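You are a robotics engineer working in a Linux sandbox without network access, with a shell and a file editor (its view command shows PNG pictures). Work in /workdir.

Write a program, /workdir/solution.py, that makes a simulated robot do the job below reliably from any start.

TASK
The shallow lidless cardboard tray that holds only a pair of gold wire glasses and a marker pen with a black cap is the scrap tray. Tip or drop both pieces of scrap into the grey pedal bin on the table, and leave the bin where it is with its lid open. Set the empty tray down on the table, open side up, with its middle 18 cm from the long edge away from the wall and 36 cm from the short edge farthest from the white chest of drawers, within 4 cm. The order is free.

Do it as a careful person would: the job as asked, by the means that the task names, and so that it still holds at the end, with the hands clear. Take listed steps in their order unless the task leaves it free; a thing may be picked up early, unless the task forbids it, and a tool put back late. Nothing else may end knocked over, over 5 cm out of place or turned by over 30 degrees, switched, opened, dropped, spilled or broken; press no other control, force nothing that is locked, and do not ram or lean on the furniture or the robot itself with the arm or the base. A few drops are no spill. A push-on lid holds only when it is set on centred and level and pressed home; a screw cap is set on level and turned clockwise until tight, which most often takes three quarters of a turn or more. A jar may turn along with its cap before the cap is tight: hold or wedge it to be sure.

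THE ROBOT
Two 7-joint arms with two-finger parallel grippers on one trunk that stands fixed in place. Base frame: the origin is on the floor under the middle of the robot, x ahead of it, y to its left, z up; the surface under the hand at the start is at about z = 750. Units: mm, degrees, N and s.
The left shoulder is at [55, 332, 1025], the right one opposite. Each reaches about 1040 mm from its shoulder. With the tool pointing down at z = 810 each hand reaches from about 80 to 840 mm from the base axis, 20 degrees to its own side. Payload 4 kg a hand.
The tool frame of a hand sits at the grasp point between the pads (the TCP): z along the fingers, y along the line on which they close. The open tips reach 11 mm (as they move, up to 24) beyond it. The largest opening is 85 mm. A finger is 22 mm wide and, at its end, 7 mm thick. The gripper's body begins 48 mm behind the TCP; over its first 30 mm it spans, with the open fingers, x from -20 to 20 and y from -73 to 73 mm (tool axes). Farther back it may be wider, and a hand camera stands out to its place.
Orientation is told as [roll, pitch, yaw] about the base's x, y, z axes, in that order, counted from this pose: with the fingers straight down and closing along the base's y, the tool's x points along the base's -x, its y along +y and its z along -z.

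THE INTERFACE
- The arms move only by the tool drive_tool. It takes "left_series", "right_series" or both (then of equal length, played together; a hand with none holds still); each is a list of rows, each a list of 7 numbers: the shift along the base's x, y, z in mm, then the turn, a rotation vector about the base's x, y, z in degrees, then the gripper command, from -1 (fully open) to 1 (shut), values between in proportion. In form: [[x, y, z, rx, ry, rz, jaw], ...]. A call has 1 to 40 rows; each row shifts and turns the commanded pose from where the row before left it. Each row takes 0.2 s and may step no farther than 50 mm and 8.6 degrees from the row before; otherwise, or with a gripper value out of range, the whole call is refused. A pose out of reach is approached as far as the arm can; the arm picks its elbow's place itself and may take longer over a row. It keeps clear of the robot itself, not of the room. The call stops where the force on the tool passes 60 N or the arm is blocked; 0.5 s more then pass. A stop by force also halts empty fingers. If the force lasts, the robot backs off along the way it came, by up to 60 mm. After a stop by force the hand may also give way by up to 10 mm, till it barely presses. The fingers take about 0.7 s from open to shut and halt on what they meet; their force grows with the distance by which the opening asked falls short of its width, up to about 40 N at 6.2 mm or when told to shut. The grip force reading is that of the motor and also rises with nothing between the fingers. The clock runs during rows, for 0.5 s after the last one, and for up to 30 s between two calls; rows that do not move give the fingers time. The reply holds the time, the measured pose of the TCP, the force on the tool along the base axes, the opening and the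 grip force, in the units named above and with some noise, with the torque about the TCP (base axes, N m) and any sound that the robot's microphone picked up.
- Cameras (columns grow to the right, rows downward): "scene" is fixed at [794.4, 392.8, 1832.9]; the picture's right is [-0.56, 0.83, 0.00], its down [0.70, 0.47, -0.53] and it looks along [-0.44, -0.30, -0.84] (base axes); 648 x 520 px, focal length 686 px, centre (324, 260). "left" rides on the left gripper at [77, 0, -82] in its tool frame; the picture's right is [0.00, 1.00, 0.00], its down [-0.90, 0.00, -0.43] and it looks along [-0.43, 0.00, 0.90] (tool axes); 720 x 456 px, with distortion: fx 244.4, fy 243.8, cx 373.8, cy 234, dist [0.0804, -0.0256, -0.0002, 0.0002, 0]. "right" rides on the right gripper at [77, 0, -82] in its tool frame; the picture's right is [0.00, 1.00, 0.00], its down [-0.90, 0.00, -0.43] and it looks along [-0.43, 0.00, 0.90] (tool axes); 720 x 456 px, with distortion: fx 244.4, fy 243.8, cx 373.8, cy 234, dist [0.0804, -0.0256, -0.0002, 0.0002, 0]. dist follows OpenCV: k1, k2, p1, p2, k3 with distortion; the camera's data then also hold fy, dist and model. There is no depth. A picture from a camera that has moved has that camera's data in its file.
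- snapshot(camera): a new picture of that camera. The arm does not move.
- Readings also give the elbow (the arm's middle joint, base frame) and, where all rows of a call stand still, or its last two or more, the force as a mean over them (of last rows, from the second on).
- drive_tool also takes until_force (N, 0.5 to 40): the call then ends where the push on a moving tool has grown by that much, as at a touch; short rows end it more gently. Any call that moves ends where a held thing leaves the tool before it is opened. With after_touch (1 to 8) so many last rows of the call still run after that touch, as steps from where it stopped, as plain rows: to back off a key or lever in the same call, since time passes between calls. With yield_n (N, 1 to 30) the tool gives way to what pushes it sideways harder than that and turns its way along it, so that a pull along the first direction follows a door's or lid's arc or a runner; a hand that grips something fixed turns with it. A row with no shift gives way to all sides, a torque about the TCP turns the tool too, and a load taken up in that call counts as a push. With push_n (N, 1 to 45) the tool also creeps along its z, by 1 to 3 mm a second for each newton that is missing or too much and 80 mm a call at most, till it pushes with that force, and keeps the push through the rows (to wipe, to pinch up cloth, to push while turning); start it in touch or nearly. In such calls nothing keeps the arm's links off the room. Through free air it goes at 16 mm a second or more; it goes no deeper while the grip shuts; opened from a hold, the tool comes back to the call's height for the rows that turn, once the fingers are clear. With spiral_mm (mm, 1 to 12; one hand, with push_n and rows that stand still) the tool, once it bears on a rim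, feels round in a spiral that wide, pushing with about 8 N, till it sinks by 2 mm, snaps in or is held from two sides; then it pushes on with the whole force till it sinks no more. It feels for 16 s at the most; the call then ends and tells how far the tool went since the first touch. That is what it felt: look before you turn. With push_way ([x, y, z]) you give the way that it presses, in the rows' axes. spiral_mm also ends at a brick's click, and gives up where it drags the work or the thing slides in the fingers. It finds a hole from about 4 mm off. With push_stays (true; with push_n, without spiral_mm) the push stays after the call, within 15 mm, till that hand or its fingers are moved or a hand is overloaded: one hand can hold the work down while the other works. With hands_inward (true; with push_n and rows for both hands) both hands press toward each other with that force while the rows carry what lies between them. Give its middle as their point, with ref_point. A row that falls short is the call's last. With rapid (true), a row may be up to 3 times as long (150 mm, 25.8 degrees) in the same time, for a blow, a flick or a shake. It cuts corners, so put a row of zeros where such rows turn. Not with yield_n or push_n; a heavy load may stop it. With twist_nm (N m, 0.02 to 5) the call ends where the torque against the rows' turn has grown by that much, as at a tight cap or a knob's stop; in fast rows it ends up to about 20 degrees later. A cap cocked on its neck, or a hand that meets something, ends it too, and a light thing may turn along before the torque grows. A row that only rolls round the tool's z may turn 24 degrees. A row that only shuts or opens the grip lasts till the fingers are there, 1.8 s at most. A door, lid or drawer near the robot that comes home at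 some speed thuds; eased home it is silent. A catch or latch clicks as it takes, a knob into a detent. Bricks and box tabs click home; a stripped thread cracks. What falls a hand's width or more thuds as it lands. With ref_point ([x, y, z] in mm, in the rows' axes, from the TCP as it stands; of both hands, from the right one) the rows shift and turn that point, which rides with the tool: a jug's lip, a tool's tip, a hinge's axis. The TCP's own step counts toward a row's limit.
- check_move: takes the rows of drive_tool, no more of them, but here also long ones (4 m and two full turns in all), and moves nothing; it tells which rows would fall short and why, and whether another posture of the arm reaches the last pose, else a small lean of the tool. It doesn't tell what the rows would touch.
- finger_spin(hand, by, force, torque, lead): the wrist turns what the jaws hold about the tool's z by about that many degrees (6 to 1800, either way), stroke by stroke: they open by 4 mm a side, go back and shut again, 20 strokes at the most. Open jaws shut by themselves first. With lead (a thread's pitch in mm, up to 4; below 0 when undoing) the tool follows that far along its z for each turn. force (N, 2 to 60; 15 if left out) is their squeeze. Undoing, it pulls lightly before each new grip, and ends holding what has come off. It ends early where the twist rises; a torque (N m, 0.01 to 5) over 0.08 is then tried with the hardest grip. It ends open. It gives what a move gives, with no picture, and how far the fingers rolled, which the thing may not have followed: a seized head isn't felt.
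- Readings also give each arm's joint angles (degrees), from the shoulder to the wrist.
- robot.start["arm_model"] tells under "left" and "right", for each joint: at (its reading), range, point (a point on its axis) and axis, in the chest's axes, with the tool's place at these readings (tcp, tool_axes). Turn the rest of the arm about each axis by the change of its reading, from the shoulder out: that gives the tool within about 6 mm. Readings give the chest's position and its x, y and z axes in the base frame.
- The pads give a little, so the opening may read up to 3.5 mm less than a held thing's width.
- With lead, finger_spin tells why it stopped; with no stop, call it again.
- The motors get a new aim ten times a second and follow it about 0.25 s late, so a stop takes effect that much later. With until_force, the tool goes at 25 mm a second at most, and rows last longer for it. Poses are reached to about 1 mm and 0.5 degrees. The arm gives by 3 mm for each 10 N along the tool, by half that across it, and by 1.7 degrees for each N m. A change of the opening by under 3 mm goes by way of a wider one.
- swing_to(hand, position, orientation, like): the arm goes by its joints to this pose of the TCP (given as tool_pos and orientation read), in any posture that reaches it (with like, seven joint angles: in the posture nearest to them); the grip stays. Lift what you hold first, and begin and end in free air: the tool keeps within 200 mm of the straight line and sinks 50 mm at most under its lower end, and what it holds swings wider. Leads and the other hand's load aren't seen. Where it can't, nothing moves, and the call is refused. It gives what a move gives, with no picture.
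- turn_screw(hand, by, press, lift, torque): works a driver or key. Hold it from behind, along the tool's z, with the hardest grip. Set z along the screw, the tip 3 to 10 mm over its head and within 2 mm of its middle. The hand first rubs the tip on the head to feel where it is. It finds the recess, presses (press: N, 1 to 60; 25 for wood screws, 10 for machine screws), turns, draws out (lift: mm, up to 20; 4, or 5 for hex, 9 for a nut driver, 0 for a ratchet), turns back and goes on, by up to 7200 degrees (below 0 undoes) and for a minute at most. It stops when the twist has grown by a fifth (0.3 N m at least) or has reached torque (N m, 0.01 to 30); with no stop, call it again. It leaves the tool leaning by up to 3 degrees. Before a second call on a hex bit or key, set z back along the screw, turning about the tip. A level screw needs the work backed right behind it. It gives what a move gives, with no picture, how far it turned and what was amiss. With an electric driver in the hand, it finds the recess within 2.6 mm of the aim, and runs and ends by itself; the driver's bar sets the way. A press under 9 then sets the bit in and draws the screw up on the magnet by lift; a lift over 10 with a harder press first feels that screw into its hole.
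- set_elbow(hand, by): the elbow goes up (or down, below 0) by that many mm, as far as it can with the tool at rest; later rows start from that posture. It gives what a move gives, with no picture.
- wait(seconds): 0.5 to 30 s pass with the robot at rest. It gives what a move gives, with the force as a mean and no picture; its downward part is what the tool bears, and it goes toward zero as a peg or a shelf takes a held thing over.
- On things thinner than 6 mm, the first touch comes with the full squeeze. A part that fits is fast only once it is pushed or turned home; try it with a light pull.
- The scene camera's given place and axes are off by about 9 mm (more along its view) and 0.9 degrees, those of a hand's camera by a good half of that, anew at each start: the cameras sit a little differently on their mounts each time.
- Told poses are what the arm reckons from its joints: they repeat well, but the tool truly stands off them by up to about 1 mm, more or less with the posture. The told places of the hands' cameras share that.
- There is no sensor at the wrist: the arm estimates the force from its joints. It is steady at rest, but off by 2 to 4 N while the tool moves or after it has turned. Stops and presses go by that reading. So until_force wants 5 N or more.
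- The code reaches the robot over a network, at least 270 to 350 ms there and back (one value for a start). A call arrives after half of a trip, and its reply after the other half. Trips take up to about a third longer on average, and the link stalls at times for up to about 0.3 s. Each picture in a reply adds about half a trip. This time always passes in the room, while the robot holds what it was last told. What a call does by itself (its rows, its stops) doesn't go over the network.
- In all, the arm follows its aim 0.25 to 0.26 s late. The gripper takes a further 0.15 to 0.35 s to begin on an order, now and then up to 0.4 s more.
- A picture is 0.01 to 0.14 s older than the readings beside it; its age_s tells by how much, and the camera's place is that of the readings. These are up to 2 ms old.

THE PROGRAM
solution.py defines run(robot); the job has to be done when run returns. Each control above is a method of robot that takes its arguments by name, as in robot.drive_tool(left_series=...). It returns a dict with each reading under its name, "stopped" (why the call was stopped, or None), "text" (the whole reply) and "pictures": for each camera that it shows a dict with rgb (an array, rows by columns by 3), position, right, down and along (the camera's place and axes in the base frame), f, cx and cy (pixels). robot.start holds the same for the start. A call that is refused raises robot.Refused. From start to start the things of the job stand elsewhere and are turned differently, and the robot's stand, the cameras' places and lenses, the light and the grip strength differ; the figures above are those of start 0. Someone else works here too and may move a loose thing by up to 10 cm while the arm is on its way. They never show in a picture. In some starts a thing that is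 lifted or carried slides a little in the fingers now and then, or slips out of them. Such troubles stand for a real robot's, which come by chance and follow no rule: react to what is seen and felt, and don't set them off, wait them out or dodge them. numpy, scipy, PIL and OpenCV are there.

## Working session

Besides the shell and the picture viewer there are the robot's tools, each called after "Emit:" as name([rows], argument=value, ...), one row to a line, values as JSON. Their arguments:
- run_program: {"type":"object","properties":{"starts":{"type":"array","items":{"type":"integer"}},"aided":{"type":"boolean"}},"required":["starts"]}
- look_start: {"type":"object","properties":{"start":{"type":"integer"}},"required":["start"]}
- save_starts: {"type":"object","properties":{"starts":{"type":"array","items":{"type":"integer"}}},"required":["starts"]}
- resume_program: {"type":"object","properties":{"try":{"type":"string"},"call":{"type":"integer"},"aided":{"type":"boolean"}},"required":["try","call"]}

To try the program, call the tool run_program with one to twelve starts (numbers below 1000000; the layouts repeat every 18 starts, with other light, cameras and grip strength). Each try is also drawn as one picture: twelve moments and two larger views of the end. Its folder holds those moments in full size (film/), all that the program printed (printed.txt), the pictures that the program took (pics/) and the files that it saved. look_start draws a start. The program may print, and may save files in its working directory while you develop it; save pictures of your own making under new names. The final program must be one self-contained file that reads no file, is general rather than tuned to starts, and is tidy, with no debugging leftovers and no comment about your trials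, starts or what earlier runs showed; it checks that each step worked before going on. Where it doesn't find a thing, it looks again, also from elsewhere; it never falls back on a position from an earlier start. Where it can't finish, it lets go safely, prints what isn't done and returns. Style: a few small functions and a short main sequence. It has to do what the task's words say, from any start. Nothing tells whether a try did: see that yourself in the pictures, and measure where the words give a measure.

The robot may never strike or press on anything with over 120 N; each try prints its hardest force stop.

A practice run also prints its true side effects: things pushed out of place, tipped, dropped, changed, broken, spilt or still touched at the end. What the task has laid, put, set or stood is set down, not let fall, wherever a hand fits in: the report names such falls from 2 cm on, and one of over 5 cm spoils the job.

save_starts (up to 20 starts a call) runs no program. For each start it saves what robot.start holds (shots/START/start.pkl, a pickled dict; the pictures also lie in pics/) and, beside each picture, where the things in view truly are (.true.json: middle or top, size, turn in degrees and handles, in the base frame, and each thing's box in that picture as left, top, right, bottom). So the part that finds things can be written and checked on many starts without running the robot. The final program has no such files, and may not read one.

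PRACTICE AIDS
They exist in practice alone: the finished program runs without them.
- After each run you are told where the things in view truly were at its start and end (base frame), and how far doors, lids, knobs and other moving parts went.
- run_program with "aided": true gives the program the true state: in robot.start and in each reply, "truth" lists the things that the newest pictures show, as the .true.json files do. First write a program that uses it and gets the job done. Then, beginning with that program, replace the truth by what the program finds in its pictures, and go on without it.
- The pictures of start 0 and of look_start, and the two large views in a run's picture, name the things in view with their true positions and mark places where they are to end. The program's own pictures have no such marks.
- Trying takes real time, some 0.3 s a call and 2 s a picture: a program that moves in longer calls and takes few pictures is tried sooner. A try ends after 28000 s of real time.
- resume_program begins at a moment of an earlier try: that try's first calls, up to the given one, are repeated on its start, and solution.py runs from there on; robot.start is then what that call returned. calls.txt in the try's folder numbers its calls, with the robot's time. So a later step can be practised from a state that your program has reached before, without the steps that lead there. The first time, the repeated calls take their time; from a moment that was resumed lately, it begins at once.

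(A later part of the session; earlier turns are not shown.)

View /workdir/pics/a.png

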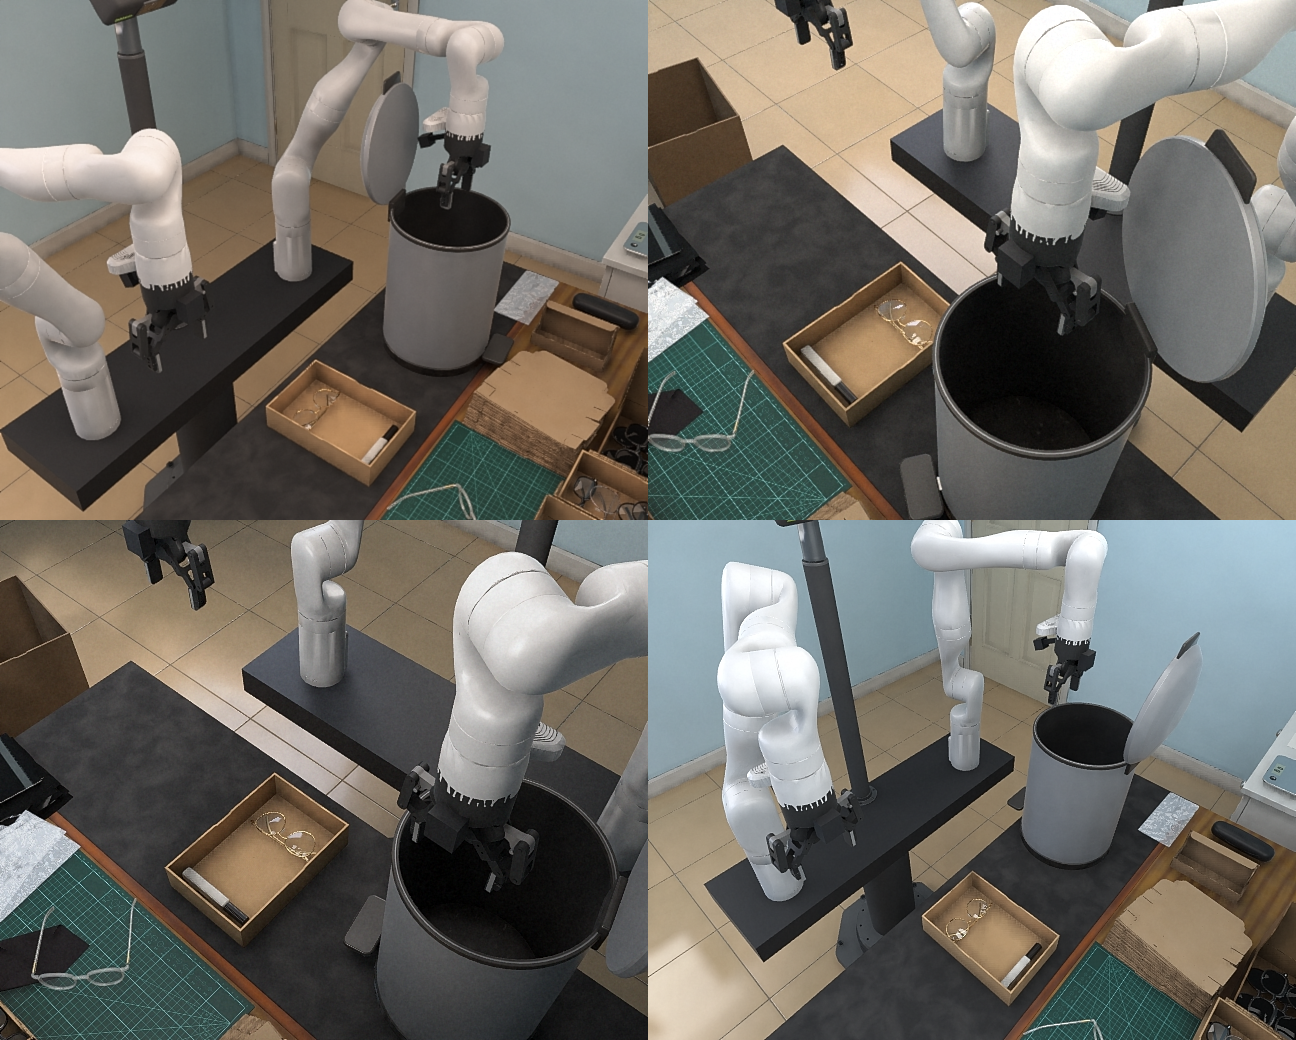

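```bash
cd /workdir; mkdir -p dev; cat > dev/base.py <<'E'
import numpy as np, cv2, pickle
from scipy.spatial.transform import Rotation as Rot
np.set_printoptions(precision=1,suppress=True,linewidth=200)
DOWN=np.diag([-1.,1,-1])
def axes(rpy): return Rot.from_euler('xyz',rpy,degrees=True).as_matrix()@DOWN
def rpy(R): return Rot.from_matrix(R@DOWN).as_euler('xyz',degrees=True)
class Bot:
    def __init__(s,robot):
        s.r=robot; s.now=robot.start; s.jaw={'left':-1,'right':-1}; s.n=0
    def pose(s,h): return np.array(s.now[h+'_tool_pos']),axes(s.now[h+'_orientation'])
    def show(s,h,tag=''):
        n=s.now; print(tag,'t',n['t'],n[h+'_tool_pos'],n[h+'_orientation'],'F',n[h+'_force'],'w',n[h+'_gripper_width'],n[h+'_grasp_force'],'q',n[h+'_joint angles'],'el',n[h+'_elbow'],n['stopped'],list(n.get('pictures',{})))
    def move(s,h,p,R=None,step=40,turn=8,jaw=None,**kw):
        p0,R0=s.pose(h)
        if jaw is not None: s.jaw[h]=jaw
        d=np.array(p,float)-p0; w=np.zeros(3) if R is None else Rot.from_matrix(R@R0.T).as_rotvec(degrees=True)
        n=int(max(1,np.ceil(np.linalg.norm(d)/step),np.ceil(np.linalg.norm(w)/turn)))
        s.now=s.r.drive_tool(**{h+'_series':[[*map(float,d/n),*map(float,w/n),s.jaw[h]]]*n},**kw); s.show(h,'move')
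    def grip(s,h,jaw,n=1):
        s.jaw[h]=jaw; s.now=s.r.drive_tool(**{h+'_series':[[0]*6+[jaw]]*n}); s.show(h,'grip')
    def snap(s,c,tag=''):
        r=s.r.snapshot(camera=c); s.n+=1
        pickle.dump({**{k:v for k,v in s.now.items() if k!='pictures'},'pic':r['pictures'][c],'truth':r.get('truth')},open(f'snap{s.n:02d}_{c}{tag}.pkl','wb'))
        return r
def truth(r): return {t['name']:t for t in (r['truth']['things'] if isinstance(r['truth'],dict) else r['truth'])}
E
cat dev/base.py > solution.py; cat >> solution.py <<'E'
def run(robot):
    b=Bot(robot); T=truth(robot.start); h='right'
    c=np.array(T['left stock box']['centre']); m=np.array(T['marker pen']['centre']); g=np.array(T['gold wire glasses']['centre'])
    b.move(h,[c[0]+40,c[1]-20,930],axes([0,0,0])); print(b.now['text']); print(b.now.keys())
    r=b.snap(h); print(r['text'], r.keys())
    b.move(h,[c[0],c[1]-50,900],axes([0,0,-90])); b.snap(h)
    print(robot.check_move(right_series=[[0,0,0,0,0,170,-1],[0,500,0,0,0,0,-1]]))
    b.move(h,[m[0],m[1],850],axes([0,0,-93]),jaw=0.25); b.grip(h,0.25); b.snap(h)
    b.move(h,[m[0],m[1],765],step=5,until_force=6); b.snap(h); b.snap('scene')
    p,R=b.pose(h); b.move(h,p+[0,0,3]); b.grip(h,1); b.snap(h)
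    b.move(h,[m[0],m[1],900],step=20); b.snap(h); b.snap('scene')
    b.move(h,[m[0]-80,m[1]-350,900],step=30)
    b.move(h,[m[0]-80,m[1]-350,780],step=20); b.grip(h,0); b.move(h,[m[0]-80,m[1]-350,900]); b.snap(h)
    b.move(h,[g[0],g[1],850],axes([0,0,-90]),jaw=-0.7); b.snap(h)
    b.move(h,[g[0],g[1]-32,850]); b.move(h,[g[0],g[1]-32,760],step=5,until_force=6); b.snap(h)
    p,R=b.pose(h); b.move(h,p+[0,0,6]); b.grip(h,1); b.snap(h)
    b.move(h,[g[0],g[1]-32,900],step=20); r=b.snap(h); b.snap('scene'); print(r['truth'])
    b.move(h,[g[0],g[1]-200,900],step=30)
    b.move(h,[g[0],g[1]-200,780],step=20); b.grip(h,-1); b.move(h,[g[0],g[1]-250,900]); b.snap(h)
    print(b.now['text'])
E
```

```text
(no output)
```

Emit:
run_program(starts=[0], aided=true)

```text
start 0: the program ran to its end; ended at 58 s after 38 calls; force stops 0; side effects: none; picture: runs/003_start0/film.png
truly, at the start (base frame, mm): gold wire glasses middle [417.0, -52.0, 766.0], turned -90.0 degrees; marker pen middle [575.0, -64.0, 762.0], turned -93.0 degrees; left stock box middle [480.0, -50.0, 779.0], turned -90.0 degrees; packing table top [745.0, 50.0, 750.0], turned -90.0 degrees; pedal bin lid middle [618.0, 315.0, 1224.0], turned to 94.0 degrees (shut 0.0, open 94.0); pedal bin middle [474.0, 280.0, 922.0], turned -76.0 degrees; pedal middle [328.0, 244.0, 789.0], turned to -0.0 degrees (shut 0.0, open 6.0)
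truly, at the end (base frame, mm): gold wire glasses middle [417.0, -218.0, 763.0], turned -90.0 degrees; marker pen middle [575.0, -64.0, 762.0], turned -100.0 degrees; left stock box middle [480.0, -50.0, 779.0], turned -90.0 degrees; packing table top [745.0, 50.0, 750.0], turned -90.0 degrees; right temple arm middle [427.0, -212.0, 758.0], turned to 87.7 degrees (shut 88.0, open 0.0); left temple arm middle [427.0, -222.0, 752.0], turned to 85.0 degrees (shut 85.0, open 0.0); pedal bin lid middle [618.0, 315.0, 1224.0], turned to 94.0 degrees (shut 0.0, open 94.0); pedal bin middle [474.0, 280.0, 922.0], turned -76.0 degrees; pedal middle [328.0, 244.0, 789.0], turned to -0.0 degrees (shut 0.0, open 6.0); marker cap middle [575.0, -12.0, 762.0], turned -91.0 degrees; left temple arm middle [700.0, -109.0, 779.0], turned to -0.0 degrees (shut 85.0, open 0.0); clear plastic bag middle [761.0, -337.0, 753.0], its own corners [[655.0, -302.0, 755.0], [664.0, -393.0, 751.0], [873.0, -372.0, 751.0], [864.0, -280.0, 755.0]], 100% lying open; clear plastic bag middle [763.0, -365.0, 758.0], its own corners [[653.0, -341.0, 759.0], [673.0, -430.0, 762.0], [877.0, -388.0, 753.0], [859.0, -298.0, 759.0]], 100% lying open; clear plastic bag middle [765.0, -363.0, 755.0], its own corners [[654.0, -358.0, 754.0], [688.0, -442.0, 764.0], [882.0, -368.0, 753.0], [850.0, -282.0, 759.0]], 100% lying open; right temple arm middle [798.0, -198.0, 780.0], turned to 0.0 degrees (shut 88.0, open 0.0); clear plastic bag middle [800.0, -368.0, 761.0], its own corners [[689.0, -375.0, 761.0], [732.0, -455.0, 765.0], [917.0, -359.0, 761.0], [875.0, -278.0, 762.0]], 100% lying open
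truly, parts that move: pedal bin lid turns from 0 (shut) to 94 (open) degrees: 94 at the start, 94 to 94 on the way, 94 at the end; pedal turns from 0 (shut) to 6 (open) degrees: -0 at the start, -0 to -0 on the way, -0 at the end; right temple arm turns from 88 (shut) to 0 (open) degrees: 87.6 at the start, 87.6 to 87.6 on the way, 87.6 at the end; left temple arm turns from 85 (shut) to 0 (open) degrees: 85 at the start, 85 to 85 on the way, 85 at the end; left temple arm turns from 85 (shut) to 0 (open) degrees: -0 at the start, -0 to -0 on the way, -0 at the end; corner tab turns from 0 (shut) to 90 (open) degrees: 0 at the start, 0 to 0 on the way, 0 at the end; corner tab turns from 0 (shut) to 90 (open) degrees: 5 at the start, 5 to 5 on the way, 5 at the end; right temple arm turns from 88 (shut) to 0 (open) degrees: 0 at the start, 0 to 0 on the way, 0 at the end
ilt': 0, 'foot_top_z': [750.0, 1095.0]}, {'name': 'pedal', 'centre': [328.0, 244.0, 789.0], 'handles': [[325.0, 244.0, 794.0]], 'moves': 'turns', 'axis': [0.24, -0.97, 0.0], 'pivot': [566.0, 303.0, 786.0], 'now': -0.0, 'shut_open': [0.0, 6.0]}, {'name': 'corner tab', 'centre': [691.0, 169.0, 807.0], 'moves': 'turns', 'axis': [0.14, 0.99, -0.01], 'pivot': [721.0, 269.0, 805.0], 'now': 5.0, 'shut_open': [0.0, 90.0]}, {'name': 'clear glasses', 'centre': [796.0, -104.0, 775.0], 'size': [137.0, 47.0, 16.0], 'yaw': 136.0, 'tilt': 87, 'foot_top_z': [750.0, 799.0]}, {'name': 'right temple arm', 'centre': [798.0, -198.0, 780.0], 'moves': 'turns', 'axis': [0.04, 0.03, -1.0], 'pivot': [841.0, -154.0, 789.0], 'now': 0.0, 'shut_open': [88.0, 0.0]}, {'name': 'cutting mat', 'centre': [809.0, -115.0, 751.0], 'size': [450.0, 300.0, 2.0], 'yaw': -90.0, 'tilt': 0, 'foot_top_z': [750.0, 752.0]}, {'name': 'box near end wall',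 'centre': [696.0, 216.0, 806.0], 'moves': 'turns', 'axis': [0.14, 0.99, -0.01], 'pivot': [719.0, 270.0, 805.0], 'now': 3.0, 'shut_open': [0.0, 90.0]}]
move t 51.0 [417.0, -251.9, 900.1] [-0.1, -0.1, -90.0] F [0.6, -0.5, 0.3] w 47.5 39.3 q [139.0, -55.7, 86.6, 115.7, 57.3, 78.7, 17.6] el [327.1, -547.1, 1267.0] None []
move t 53.2 [417.0, -250.9, 782.8] [0.0, -0.2, -90.1] F [-1.7, -2.9, 11.6] w 47.5 39.6 q [144.4, -65.6, 101.4, 122.8, 74.3, 68.2, 8.3] el [377.1, -541.1, 1203.9] None []
grip t 55.8 [417.0, -250.5, 783.2] [-0.1, -0.2, -90.0] F [0.7, -0.5, 1.0] w 85.3 0.0 q [144.5, -65.5, 101.3, 122.8, 74.2, 68.3, 8.3] el [377.1, -540.0, 1204.8] None []
move t 57.5 [417.1, -303.3, 896.2] [0.0, -0.2, -90.0] F [0.8, -0.5, 0.5] w 85.3 0.2 q [130.5, -55.9, 86.2, 117.3, 57.7, 78.1, 24.4] el [293.0, -585.0, 1265.7] None []
t: 57.5
left_tool_pos: [373.5, 335.3, 1129.7]
left_orientation: [0.0, 0.0, -0.1]
left_force: [-1.0, -1.1, -0.5]
left_ft_torque: [0.26, -0.19, 0.05]
left_gripper_width: 85.3
left_grasp_force: 0.0
left_joint angles: [-69.3, 27.0, -103.3, 89.8, 26.4, 96.2, 147.5]
left_elbow: [112.9, 507.9, 1402.1]
right_tool_pos: [417.1, -303.3, 896.2]
right_orientation: [0.0, -0.2, -90.0]
right_force: [0.8, -0.5, 0.5]
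right_ft_torque: [0.1, -0.01, -0.15]
right_gripper_width: 85.3
right_grasp_force: 0.2
right_joint angles: [130.5, -55.9, 86.2, 117.3, 57.7, 78.1, 24.4]
right_elbow: [293.0, -585.0, 1265.7]
right joints allow a turn about the tool's z of: [260.0, -170.0]
chest position: [0.1, 0.0, 1025.0]
chest axes: [[1.0, 0.0, 0.0], [0.0, 1.0, 0.0], [0.0, 0.0, 1.0]]
```

```bash
cd /workdir; ls runs/003_start0 runs/003_start0/pics | head -70 | tr '\n' ' '; grep -v -e '^left_' -e '^right_' -e '^chest' runs/003_start0/printed.txt | cut -c1-900 | grep -v "'name'" ; cat > dev/sheet.py <<'E'
import sys,glob,cv2,numpy as np,os
# usage: sheet.py out cols scale files...
out,cols,sc=sys.argv[1],int(sys.argv[2]),float(sys.argv[3]); ims=[]
for f in sys.argv[4:]:
    im=cv2.imread(f); c=np.zeros((456,720,3),np.uint8)
    k=min(456/im.shape[0],720/im.shape[1]); im=cv2.resize(im,None,fx=k,fy=k,interpolation=cv2.INTER_AREA); c[:im.shape[0],:im.shape[1]]=im[:456,:720]
    c=cv2.resize(c,None,fx=sc,fy=sc,interpolation=cv2.INTER_AREA); cv2.putText(c,f.split('/')[1][-8:]+' '+os.path.basename(f)[:-4],(3,14),0,0.45,(0,0,255),1); ims.append(c)
while len(ims)%cols: ims.append(ims[0]*0)
cv2.imwrite(out,np.vstack([np.hstack(ims[i:i+cols]) for i in range(0,len(ims),cols)]))
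E
python3 dev/sheet.py pics/a.png 3 0.8 $(ls runs/003_start0/pics/*right.png | tail -n +2)
```

```text
runs/003_start0: calls.txt film film.png pics printed.txt snap01_right.pkl snap02_right.pkl snap03_right.pkl snap04_right.pkl snap05_scene.pkl snap06_right.pkl snap07_right.pkl snap08_scene.pkl snap09_right.pkl snap10_right.pkl snap11_right.pkl snap12_right.pkl snap13_right.pkl snap14_scene.pkl snap15_right.pkl solution.py  runs/003_start0/pics: 000_left.json 000_left.png 000_right.json 000_right.png 000_scene.json 000_scene.png 002_right.json 002_right.png 005_right.json 005_right.png 009_right.json 009_right.png 012_right.json 012_right.png 013_scene.json 013_scene.png 016_right.json 016_right.png 019_right.json 019_right.png 020_scene.json 020_scene.png 026_right.json 026_right.png 029_right.json 029_right.png 033_right.json 033_right.png 036_right.json 036_right.png 039_right.json 039_right.png 040_scene.json 040_scene.png 046_right.json 046_right.png move t 4.3 [520.4, -70.5, 930.2] [0.0, 0.0, 0.1] F [-0.7, -0.9, -0.2] w 85.3 0.1 q [175.4, -49.0, 116.2, 80.6, 43.9, 77.1, 119.5] el [373.9, -340.9, 1304.8] None []
t: 4.3
right joints allow a turn about the tool's z of: [290.0, -70.0]
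dict_keys(['stopped', 'text', 't', 'left_tool_pos', 'left_orientation', 'left_force', 'left_ft_torque', 'left_gripper_width', 'left_grasp_force', 'left_joint angles', 'left_elbow', 'right_tool_pos', 'right_orientation', 'right_force', 'right_ft_torque', 'right_gripper_width', 'right_grasp_force', 'right_joint angles', 'right_elbow', "right joints allow a turn about the tool's z of", 'chest position', 'chest axes', 'truth', 'pictures'])
taken dict_keys(['stopped', 'text', 'taken', 'truth', 'pictures'])
move t 8.2 [479.3, -100.9, 900.1] [0.0, -0.2, -90.2] F [-0.3, -0.7, -2.0] w 85.3 0.1 q [176.0, -39.5, 130.3, 94.1, 33.4, 62.4, 34.5] el [324.1, -333.0, 1353.0] None []
move t 11.3 [575.0, -64.0, 850.7] [0.0, 0.3, -92.8] F [0.3, -0.6, -1.9] w 31.6 0.0 q [175.3, -66.4, 106.4, 74.5, 62.5, 81.6, 22.9] el [442.9, -348.1, 1199.1] None []
grip t 13.1 [575.0, -64.0, 849.9] [0.0, 0.3, -92.8] F [0.9, -0.8, -1.7] w 31.6 0.0 q [175.3, -66.4, 106.4, 74.6, 62.5, 81.5, 22.8] el [442.9, -348.1, 1199.1] None []
move t 15.8 [576.1, -63.6, 825.1] [0.1, 0.3, -92.8] F [0.5, 0.3, 1.4] w 31.6 0.4 q [175.3, -68.3, 107.6, 75.7, 64.2, 79.3, 21.9] el [449.0, -348.1, 1186.2] stopped in row 7 (right hand): the force on the tool changed by as much as was asked; the commanded pose now lies on the row's line, as far along as the tool got []
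move t 18.0 [575.6, -63.7, 828.4] [0.0, 0.3, -92.8] F [-0.4, -0.4, 1.5] w 31.6 0.0 q [175.3, -68.1, 107.4, 75.6, 64.0, 79.6, 22.0] el [448.0, -348.1, 1188.0] None []
grip t 19.7 [575.7, -63.8, 828.4] [0.0, 0.3, -92.8] F [-0.1, -0.2, 1.5] w 0.0 33.1 q [175.3, -68.1, 107.4, 75.6, 64.0, 79.6, 22.1] el [448.1, -348.1, 1186.9] None []
move t 22.0 [574.2, -64.2, 900.1] [0.1, 0.3, -92.8] F [-1.2, -0.1, 0.8] w 0.0 31.5 q [175.2, -64.5, 101.0, 71.3, 62.3, 88.2, 23.6] el [436.9, -349.0, 1212.0] None []
move t 26.4 [495.2, -414.3, 900.1] [0.1, 0.5, -92.7] F [-1.4, 0.3, 0.8] w 0.0 31.3 q [122.6, -62.2, 88.7, 101.5, 62.2, 85.4, 43.9] el [269.1, -635.2, 1227.1] None []
move t 28.7 [495.1, -413.9, 779.1] [0.0, 0.3, -92.8] F [-1.0, 0.3, 1.5] w 0.0 32.5 q [124.8, -72.0, 99.7, 108.1, 75.2, 75.4, 37.7] el [297.9, -650.0, 1161.2] None []
grip t 30.3 [495.3, -413.9, 779.2] [0.1, 0.3, -92.8] F [-1.4, 0.1, 1.3] w 42.9 0.1 q [124.8, -72.0, 99.7, 108.1, 75.3, 75.4, 37.7] el [297.9, -650.0, 1161.2] None []
move t 32.2 [495.4, -414.1, 900.4] [0.1, 0.3, -92.8] F [-0.9, -1.0, 0.8] w 42.9 0.0 q [122.7, -62.1, 88.7, 101.5, 62.2, 85.5, 43.8] el [269.1, -634.1, 1228.0] None []
move t 35.5 [416.4, -51.7, 849.9] [-0.1, -0.4, -90.1] F [-1.6, 0.2, 0.7] w 72.9 0.0 q [174.3, -59.8, 101.5, 102.8, 61.8, 74.2, 0.0] el [419.8, -352.9, 1242.0] None []
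move t 37.2 [416.9, -84.7, 850.3] [0.0, -0.1, -90.0] F [-0.3, -0.1, -0.5] w 72.9 0.1 q [168.8, -59.1, 100.0, 106.9, 62.1, 73.1, 1.3] el [414.0, -386.9, 1246.0] None []
move t 41.4 [417.4, -84.2, 780.4] [-0.3, -0.2, -90.0] F [-0.8, -0.3, 1.3] w 72.9 0.5 q [171.2, -65.2, 106.9, 109.6, 70.3, 67.3, -3.0] el [436.8, -375.2, 1206.9] stopped in row 16 (right hand): the force on the tool changed by as much as was asked; the commanded pose now lies on the row's line, as far along as the tool got []
move t 43.0 [417.5, -84.4, 786.2] [-0.1, -0.2, -90.0] F [0.0, -1.3, 0.9] w 72.9 0.0 q [171.0, -64.6, 106.3, 109.6, 69.7, 67.7, -2.8] el [434.9, -374.8, 1211.1] None []
grip t 45.2 [417.6, -84.2, 786.5] [-0.1, -0.2, -90.0] F [-0.1, -0.7, 0.4] w 47.5 39.8 q [171.1, -64.6, 106.3, 109.5, 69.7, 67.7, -2.8] el [434.9, -374.8, 1211.1] None []
move t 47.8 [417.0, -84.9, 899.9] [-0.1, -0.2, -90.1] F [0.1, 0.7, -0.2] w 47.5 39.3 q [167.6, -55.1, 95.8, 103.3, 56.6, 78.0, 4.6] el [396.0, -390.9, 1271.0] None []
move t 51.0 [417.0, -251.9, 900.1] [-0.1, -0.1, -90.0] F [0.6, -0.5, 0.3] w 47.5 39.3 q [139.0, -55.7, 86.6, 115.7, 57.3, 78.7, 17.6] el [327.1, -547.1, 1267.0] None []
move t 53.2 [417.0, -250.9, 782.8] [0.0, -0.2, -90.1] F [-1.7, -2.9, 11.6] w 47.5 39.6 q [144.4, -65.6, 101.4, 122.8, 74.3, 68.2, 8.3] el [377.1, -541.1, 1203.9] None []
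grip t 55.8 [417.0, -250.5, 783.2] [-0.1, -0.2, -90.0] F [0.7, -0.5, 1.0] w 85.3 0.0 q [144.5, -65.5, 101.3, 122.8, 74.2, 68.3, 8.3] el [377.1, -540.0, 1204.8] None []
move t 57.5 [417.1, -303.3, 896.2] [0.0, -0.2, -90.0] F [0.8, -0.5, 0.5] w 85.3 0.2 q [130.5, -55.9, 86.2, 117.3, 57.7, 78.1, 24.4] el [293.0, -585.0, 1265.7] None []
t: 57.5
right joints allow a turn about the tool's z of: [260.0, -170.0]
```

View /workdir/pics/a.png

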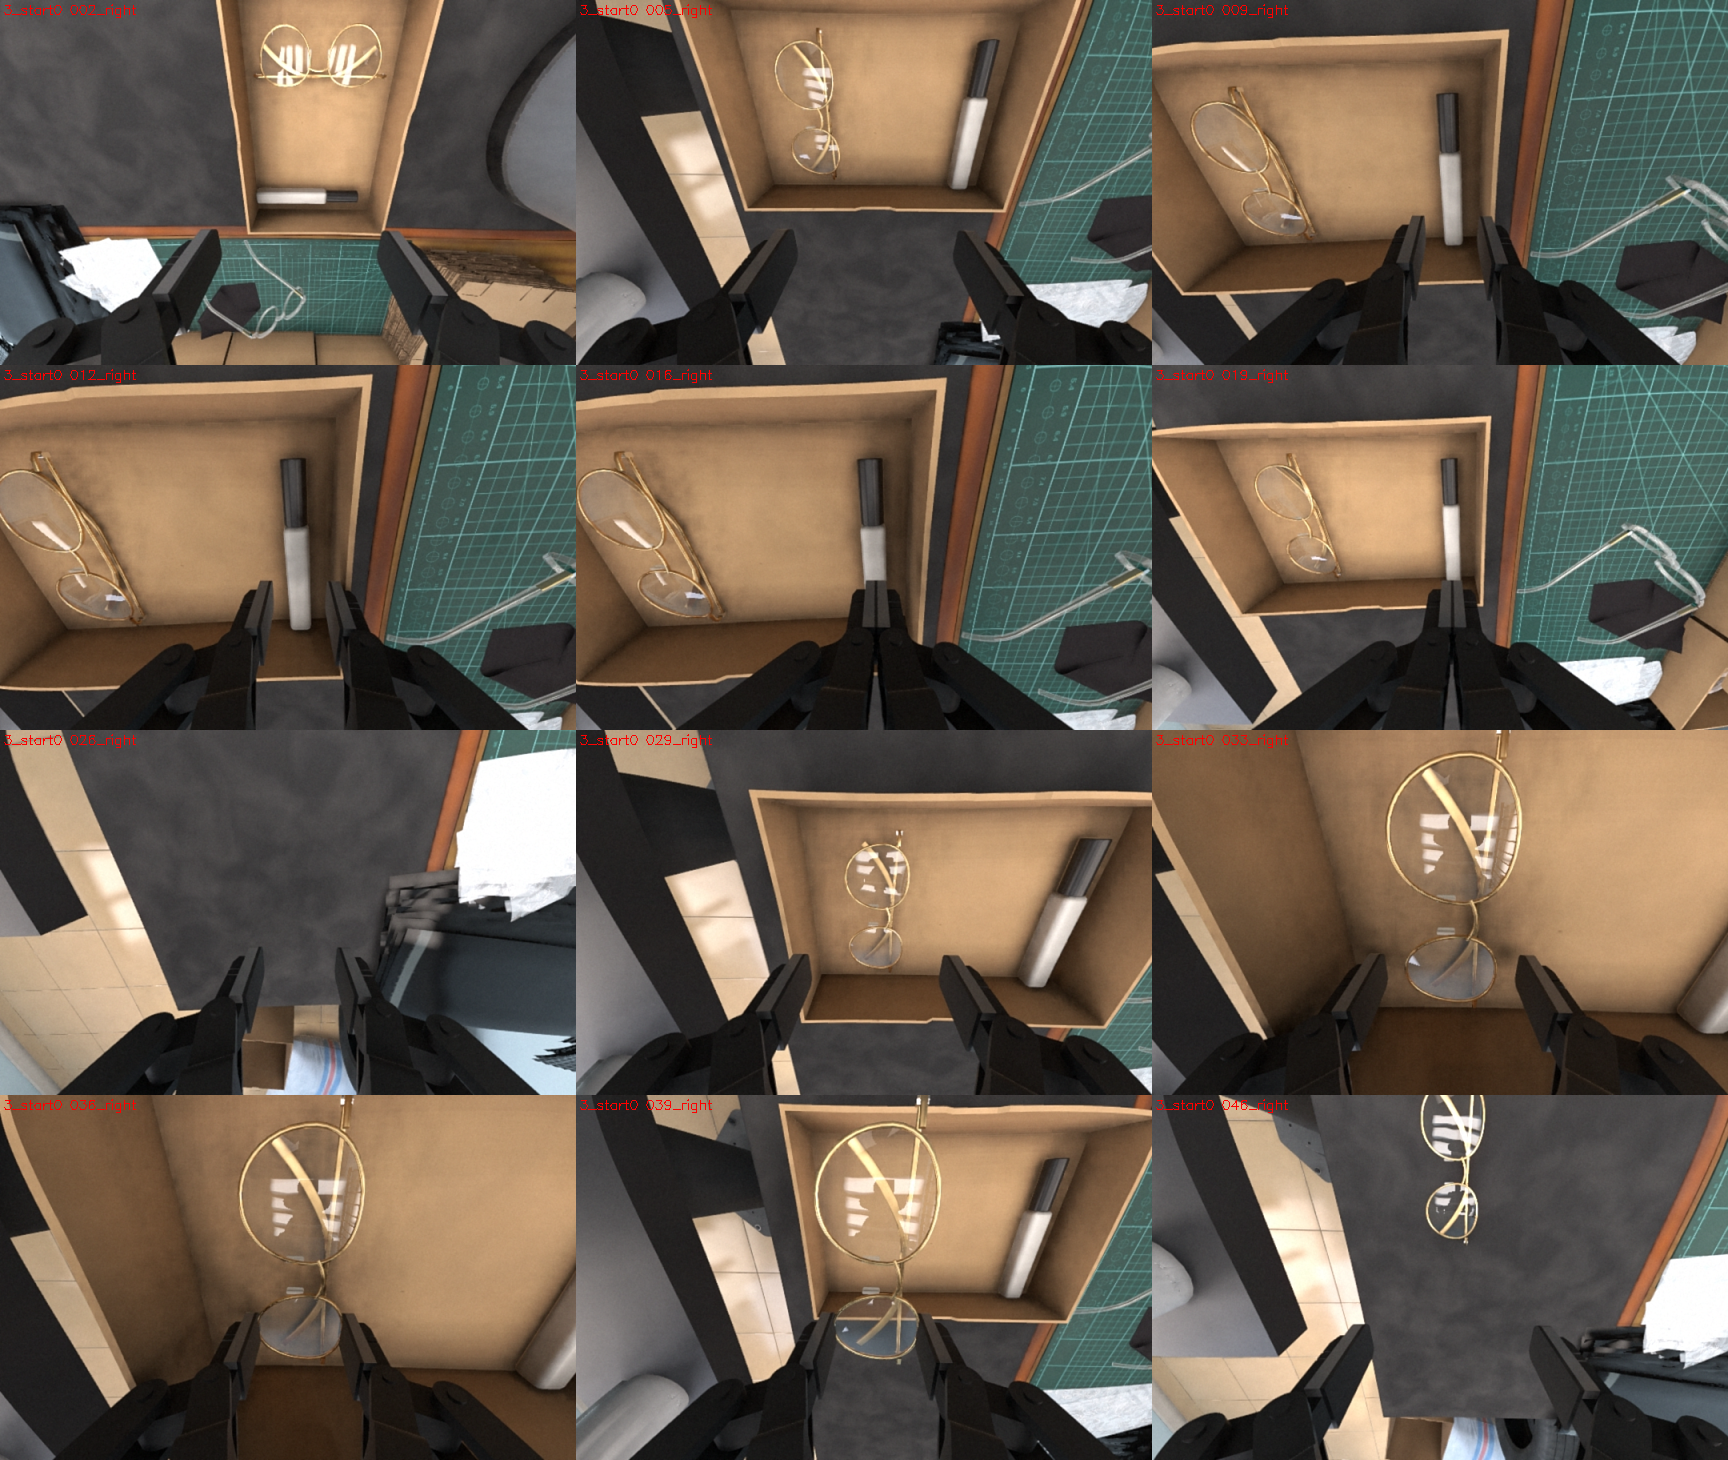

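```bash
cd /workdir; python3 -c "
import pickle,glob
T={}
for f in glob.glob('runs/003_start0/snap*.pkl'):
    t=pickle.load(open(f,'rb'))['truth']
    for x in (t['things'] if isinstance(t,dict) else t):
        if 'size' in x: T[(x['name'],tuple(x.get('centre',x.get('top'))))]=x
for k,x in sorted(T.items(),key=lambda k:k[0][1]): print(k,x['size'],x['yaw'],x.get('foot_top_z'))
"; grep -n -A3 "^taken" runs/003_start0/printed.txt | cut -c1-300; grep -n "row 1\|row 2" runs/003_start0/printed.txt | cut -c1-900; ls runs/003_start0/film
```

```text
('gold wire glasses', (417.0, -218.0, 763.0)) [137.0, 49.0, 16.0] -90.0 [749.0, 777.0]
('gold wire glasses', (417.0, -52.0, 766.0)) [137.0, 49.0, 16.0] -90.0 [752.0, 780.0]
('gold wire glasses', (417.0, -52.0, 879.0)) [137.0, 49.0, 16.0] -90.0 [865.0, 893.0]
('gold wire glasses', (418.0, -51.0, 766.0)) [137.0, 49.0, 16.0] -90.0 [752.0, 780.0]
('pedal bin', (474.0, 280.0, 922.0)) [250.0, 250.0, 345.0] -76.0 [750.0, 1095.0]
('left stock box', (480.0, -50.0, 779.0)) [166.0, 250.0, 58.0] -90.0 [750.0, 808.0]
('marker pen', (575.0, -64.0, 762.0)) [18.0, 18.0, 128.0] -100.0 [753.0, 771.0]
('marker cap', (575.0, -12.0, 762.0)) [17.0, 17.0, 42.0] -91.0 [753.0, 770.0]
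('packing table', (745.0, 50.0, 750.0)) [1280.0, 880.0] -90.0 None
('black mailer pile', (760.0, -495.0, 758.0)) [249.0, 346.0, 16.0] -97.0 [750.0, 766.0]
('clear glasses', (796.0, -104.0, 775.0)) [137.0, 47.0, 16.0] 136.0 [750.0, 799.0]
('cutting mat', (809.0, -115.0, 751.0)) [450.0, 300.0, 2.0] -90.0 [750.0, 752.0]
23:taken dict_keys(['stopped', 'text', 'taken', 'truth', 'pictures'])
24-move t 8.2 [479.3, -100.9, 900.1] [0.0, -0.2, -90.2] F [-0.3, -0.7, -2.0] w 85.3 0.1 q [176.0, -39.5, 130.3, 94.1, 33.4, 62.4, 34.5] el [324.1, -333.0, 1353.0] None []
25-{'stopped': None, 'text': 'right hand would fall short: row 2 (row 2: joint 1, 7 at its end (1 is at the shoulder); short by 437.0 mm and 0.0 degrees; no clear posture reaches the last pose from here)', 'right hand would fall short': 'row 2 (row 2: joint 1, 7 at its end (1 is at the shoulder); sh
26-move t 11.3 [575.0, -64.0, 850.7] [0.0, 0.3, -92.8] F [0.3, -0.6, -1.9] w 31.6 0.0 q [175.3, -66.4, 106.4, 74.5, 62.5, 81.6, 22.9] el [442.9, -348.1, 1199.1] None []
25:{'stopped': None, 'text': 'right hand would fall short: row 2 (row 2: joint 1, 7 at its end (1 is at the shoulder); short by 437.0 mm and 0.0 degrees; no clear posture reaches the last pose from here)', 'right hand would fall short': 'row 2 (row 2: joint 1, 7 at its end (1 is at the shoulder); short by 437.0 mm and 0.0 degrees; no clear posture reaches the last pose from here)', 'truth': [{'name': 'gold wire glasses', 'centre': [417.0, -52.0, 766.0], 'size': [137.0, 49.0, 16.0], 'yaw': -90.0, 'tilt': 5, 'foot_top_z': [752.0, 779.0]}, {'name': 'marker pen', 'centre': [575.0, -64.0, 762.0], 'size': [18.0, 18.0, 128.0], 'yaw': -93.0, 'tilt': 90, 'foot_top_z': [753.0, 771.0]}, {'name': 'left stock box', 'centre': [480.0, -50.0, 779.0], 'size': [166.0, 250.0, 58.0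], 'yaw': -90.0, 'tilt': 0, 'foot_top_z': [750.0, 808.0]}, {'name': 'packing table', 'top': [745.0, 50.0, 750.0], 'size': [1280.
38:move t 41.4 [417.4, -84.2, 780.4] [-0.3, -0.2, -90.0] F [-0.8, -0.3, 1.3] w 72.9 0.5 q [171.2, -65.2, 106.9, 109.6, 70.3, 67.3, -3.0] el [436.8, -375.2, 1206.9] stopped in row 16 (right hand): the force on the tool changed by as much as was asked; the commanded pose now lies on the row's line, as far along as the tool got []
00_0s.png
01_8s.png
02_13s.png
03_17s.png
04_22s.png
05_23s.png
06_36s.png
07_41s.png
08_48s.png
09_49s.png
10_56s.png
11_58s.png
```

View /workdir/runs/003_start0/film.png

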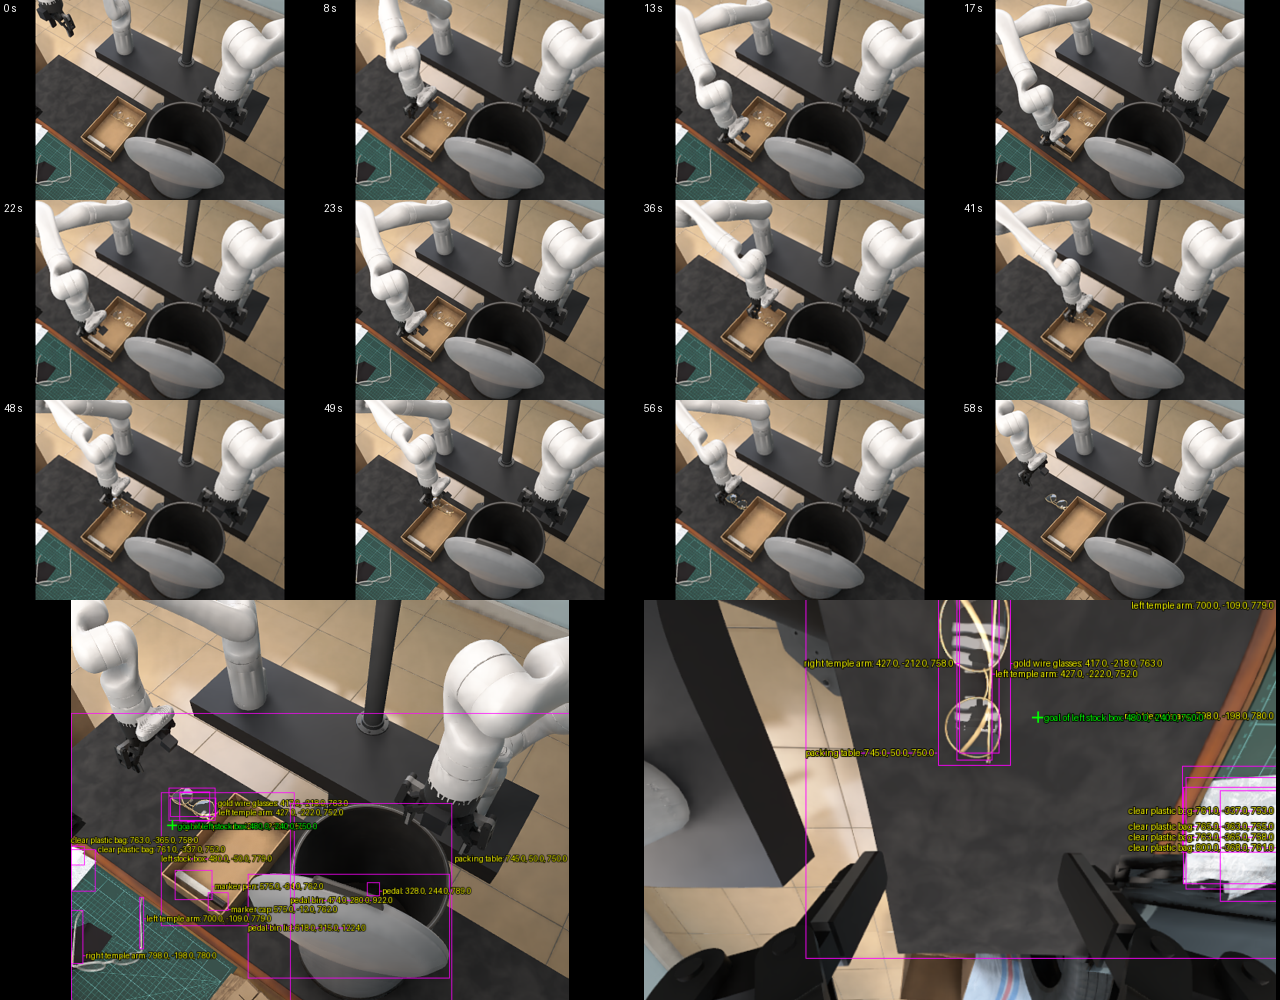

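```bash
cd /workdir; cat dev/base.py > solution.py; cat >> solution.py <<'E'
import sys
def run(robot):
    old=sys.stdout; sys.stdout=open('log.txt','w')
    try: go(robot)
    finally: sys.stdout.close(); sys.stdout=old
def go(robot):
    b=Bot(robot); T=truth(robot.start); h='right'
    def see(tag):
        T.update(truth(b.snap(h,tag)))
        print('   SEE',tag,[(T[k]['centre'],T[k]['yaw'],T[k]['tilt']) for k in ('left stock box','gold wire glasses','marker pen','pedal bin')])
        return [np.array(T[k]['centre']) for k in ('left stock box','gold wire glasses')]
    def extra():
        print('   X',{k:v for k,v in b.now.items() if 'sound' in k or 'heard' in k}, b.now[h+'_ft_torque'])
    c=np.array(T['left stock box']['centre'])
    b.now=robot.swing_to(hand=h,position=[c[0]-20,c[1]-60,1020],orientation=[0,0,0],like=[25,10,0,90,0,80,155]); b.show(h,'swing'); print(b.now['text'])
    c,g=see('a')
    b.move(h,[c[0],c[1]-30,940],axes([0,0,-90])); c,g=see('b')
    def glasses():
        c,g=see('c'); y=T['gold wire glasses']['yaw']; u=np.array([np.cos(np.radians(y)),np.sin(np.radians(y)),0]); p=g+32*u
        b.move(h,[p[0]+2,p[1],850],axes([0,0,y]),jaw=-0.45); c,g=see('d'); y=T['gold wire glasses']['yaw']; u=np.array([np.cos(np.radians(y)),np.sin(np.radians(y)),0]); p=g+32*u
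        b.move(h,[p[0]+2,p[1],850],axes([0,0,y]))
        b.move(h,[p[0]+2,p[1],779],step=10,until_force=8); b.grip(h,1)
        for q in ([0,0,860],[0,0,1000],[0,0,1130],[0,-150,1130],[0,0,1000],[0,0,783]):
            b.move(h,[p[0]+q[0]-(100 if q[2]>900 and p[0]>500 else 0),p[1]+q[1],q[2]],step=20); extra(); see('e')
        b.grip(h,-0.45); b.move(h,[p[0],p[1],900])
    def tray():
        for z in (900,860):
            c,g=see('f'); y=T['left stock box']['yaw']; u=np.array([np.cos(np.radians(y)),np.sin(np.radians(y)),0]); p=c+81*u
            b.move(h,[p[0],p[1],z],axes([0,0,y+90]),jaw=0.3)
        b.move(h,[p[0],p[1],802],step=10,until_force=8); b.grip(h,1); extra()
        for q in ([0,0,822],[0,-100,822],[0,-100,950],[0,-100,1100],[0,0,850],[0,0,803]):
            b.move(h,[p[0]+q[0]-(100 if q[2]>900 and p[0]>600 else 0),p[1]+q[1],q[2]],step=20); extra(); see('g')
            if b.now['stopped']: break
        b.grip(h,0.3); b.move(h,[p[0],p[1],900])
    for f in ((glasses,tray) if int(robot.start['pictures']['scene']['f']*10)%2 else (tray,glasses)): f()
    b.move(h,[250,-500,1000],axes([0,30,0]))
E
```

```text
(no output)
```

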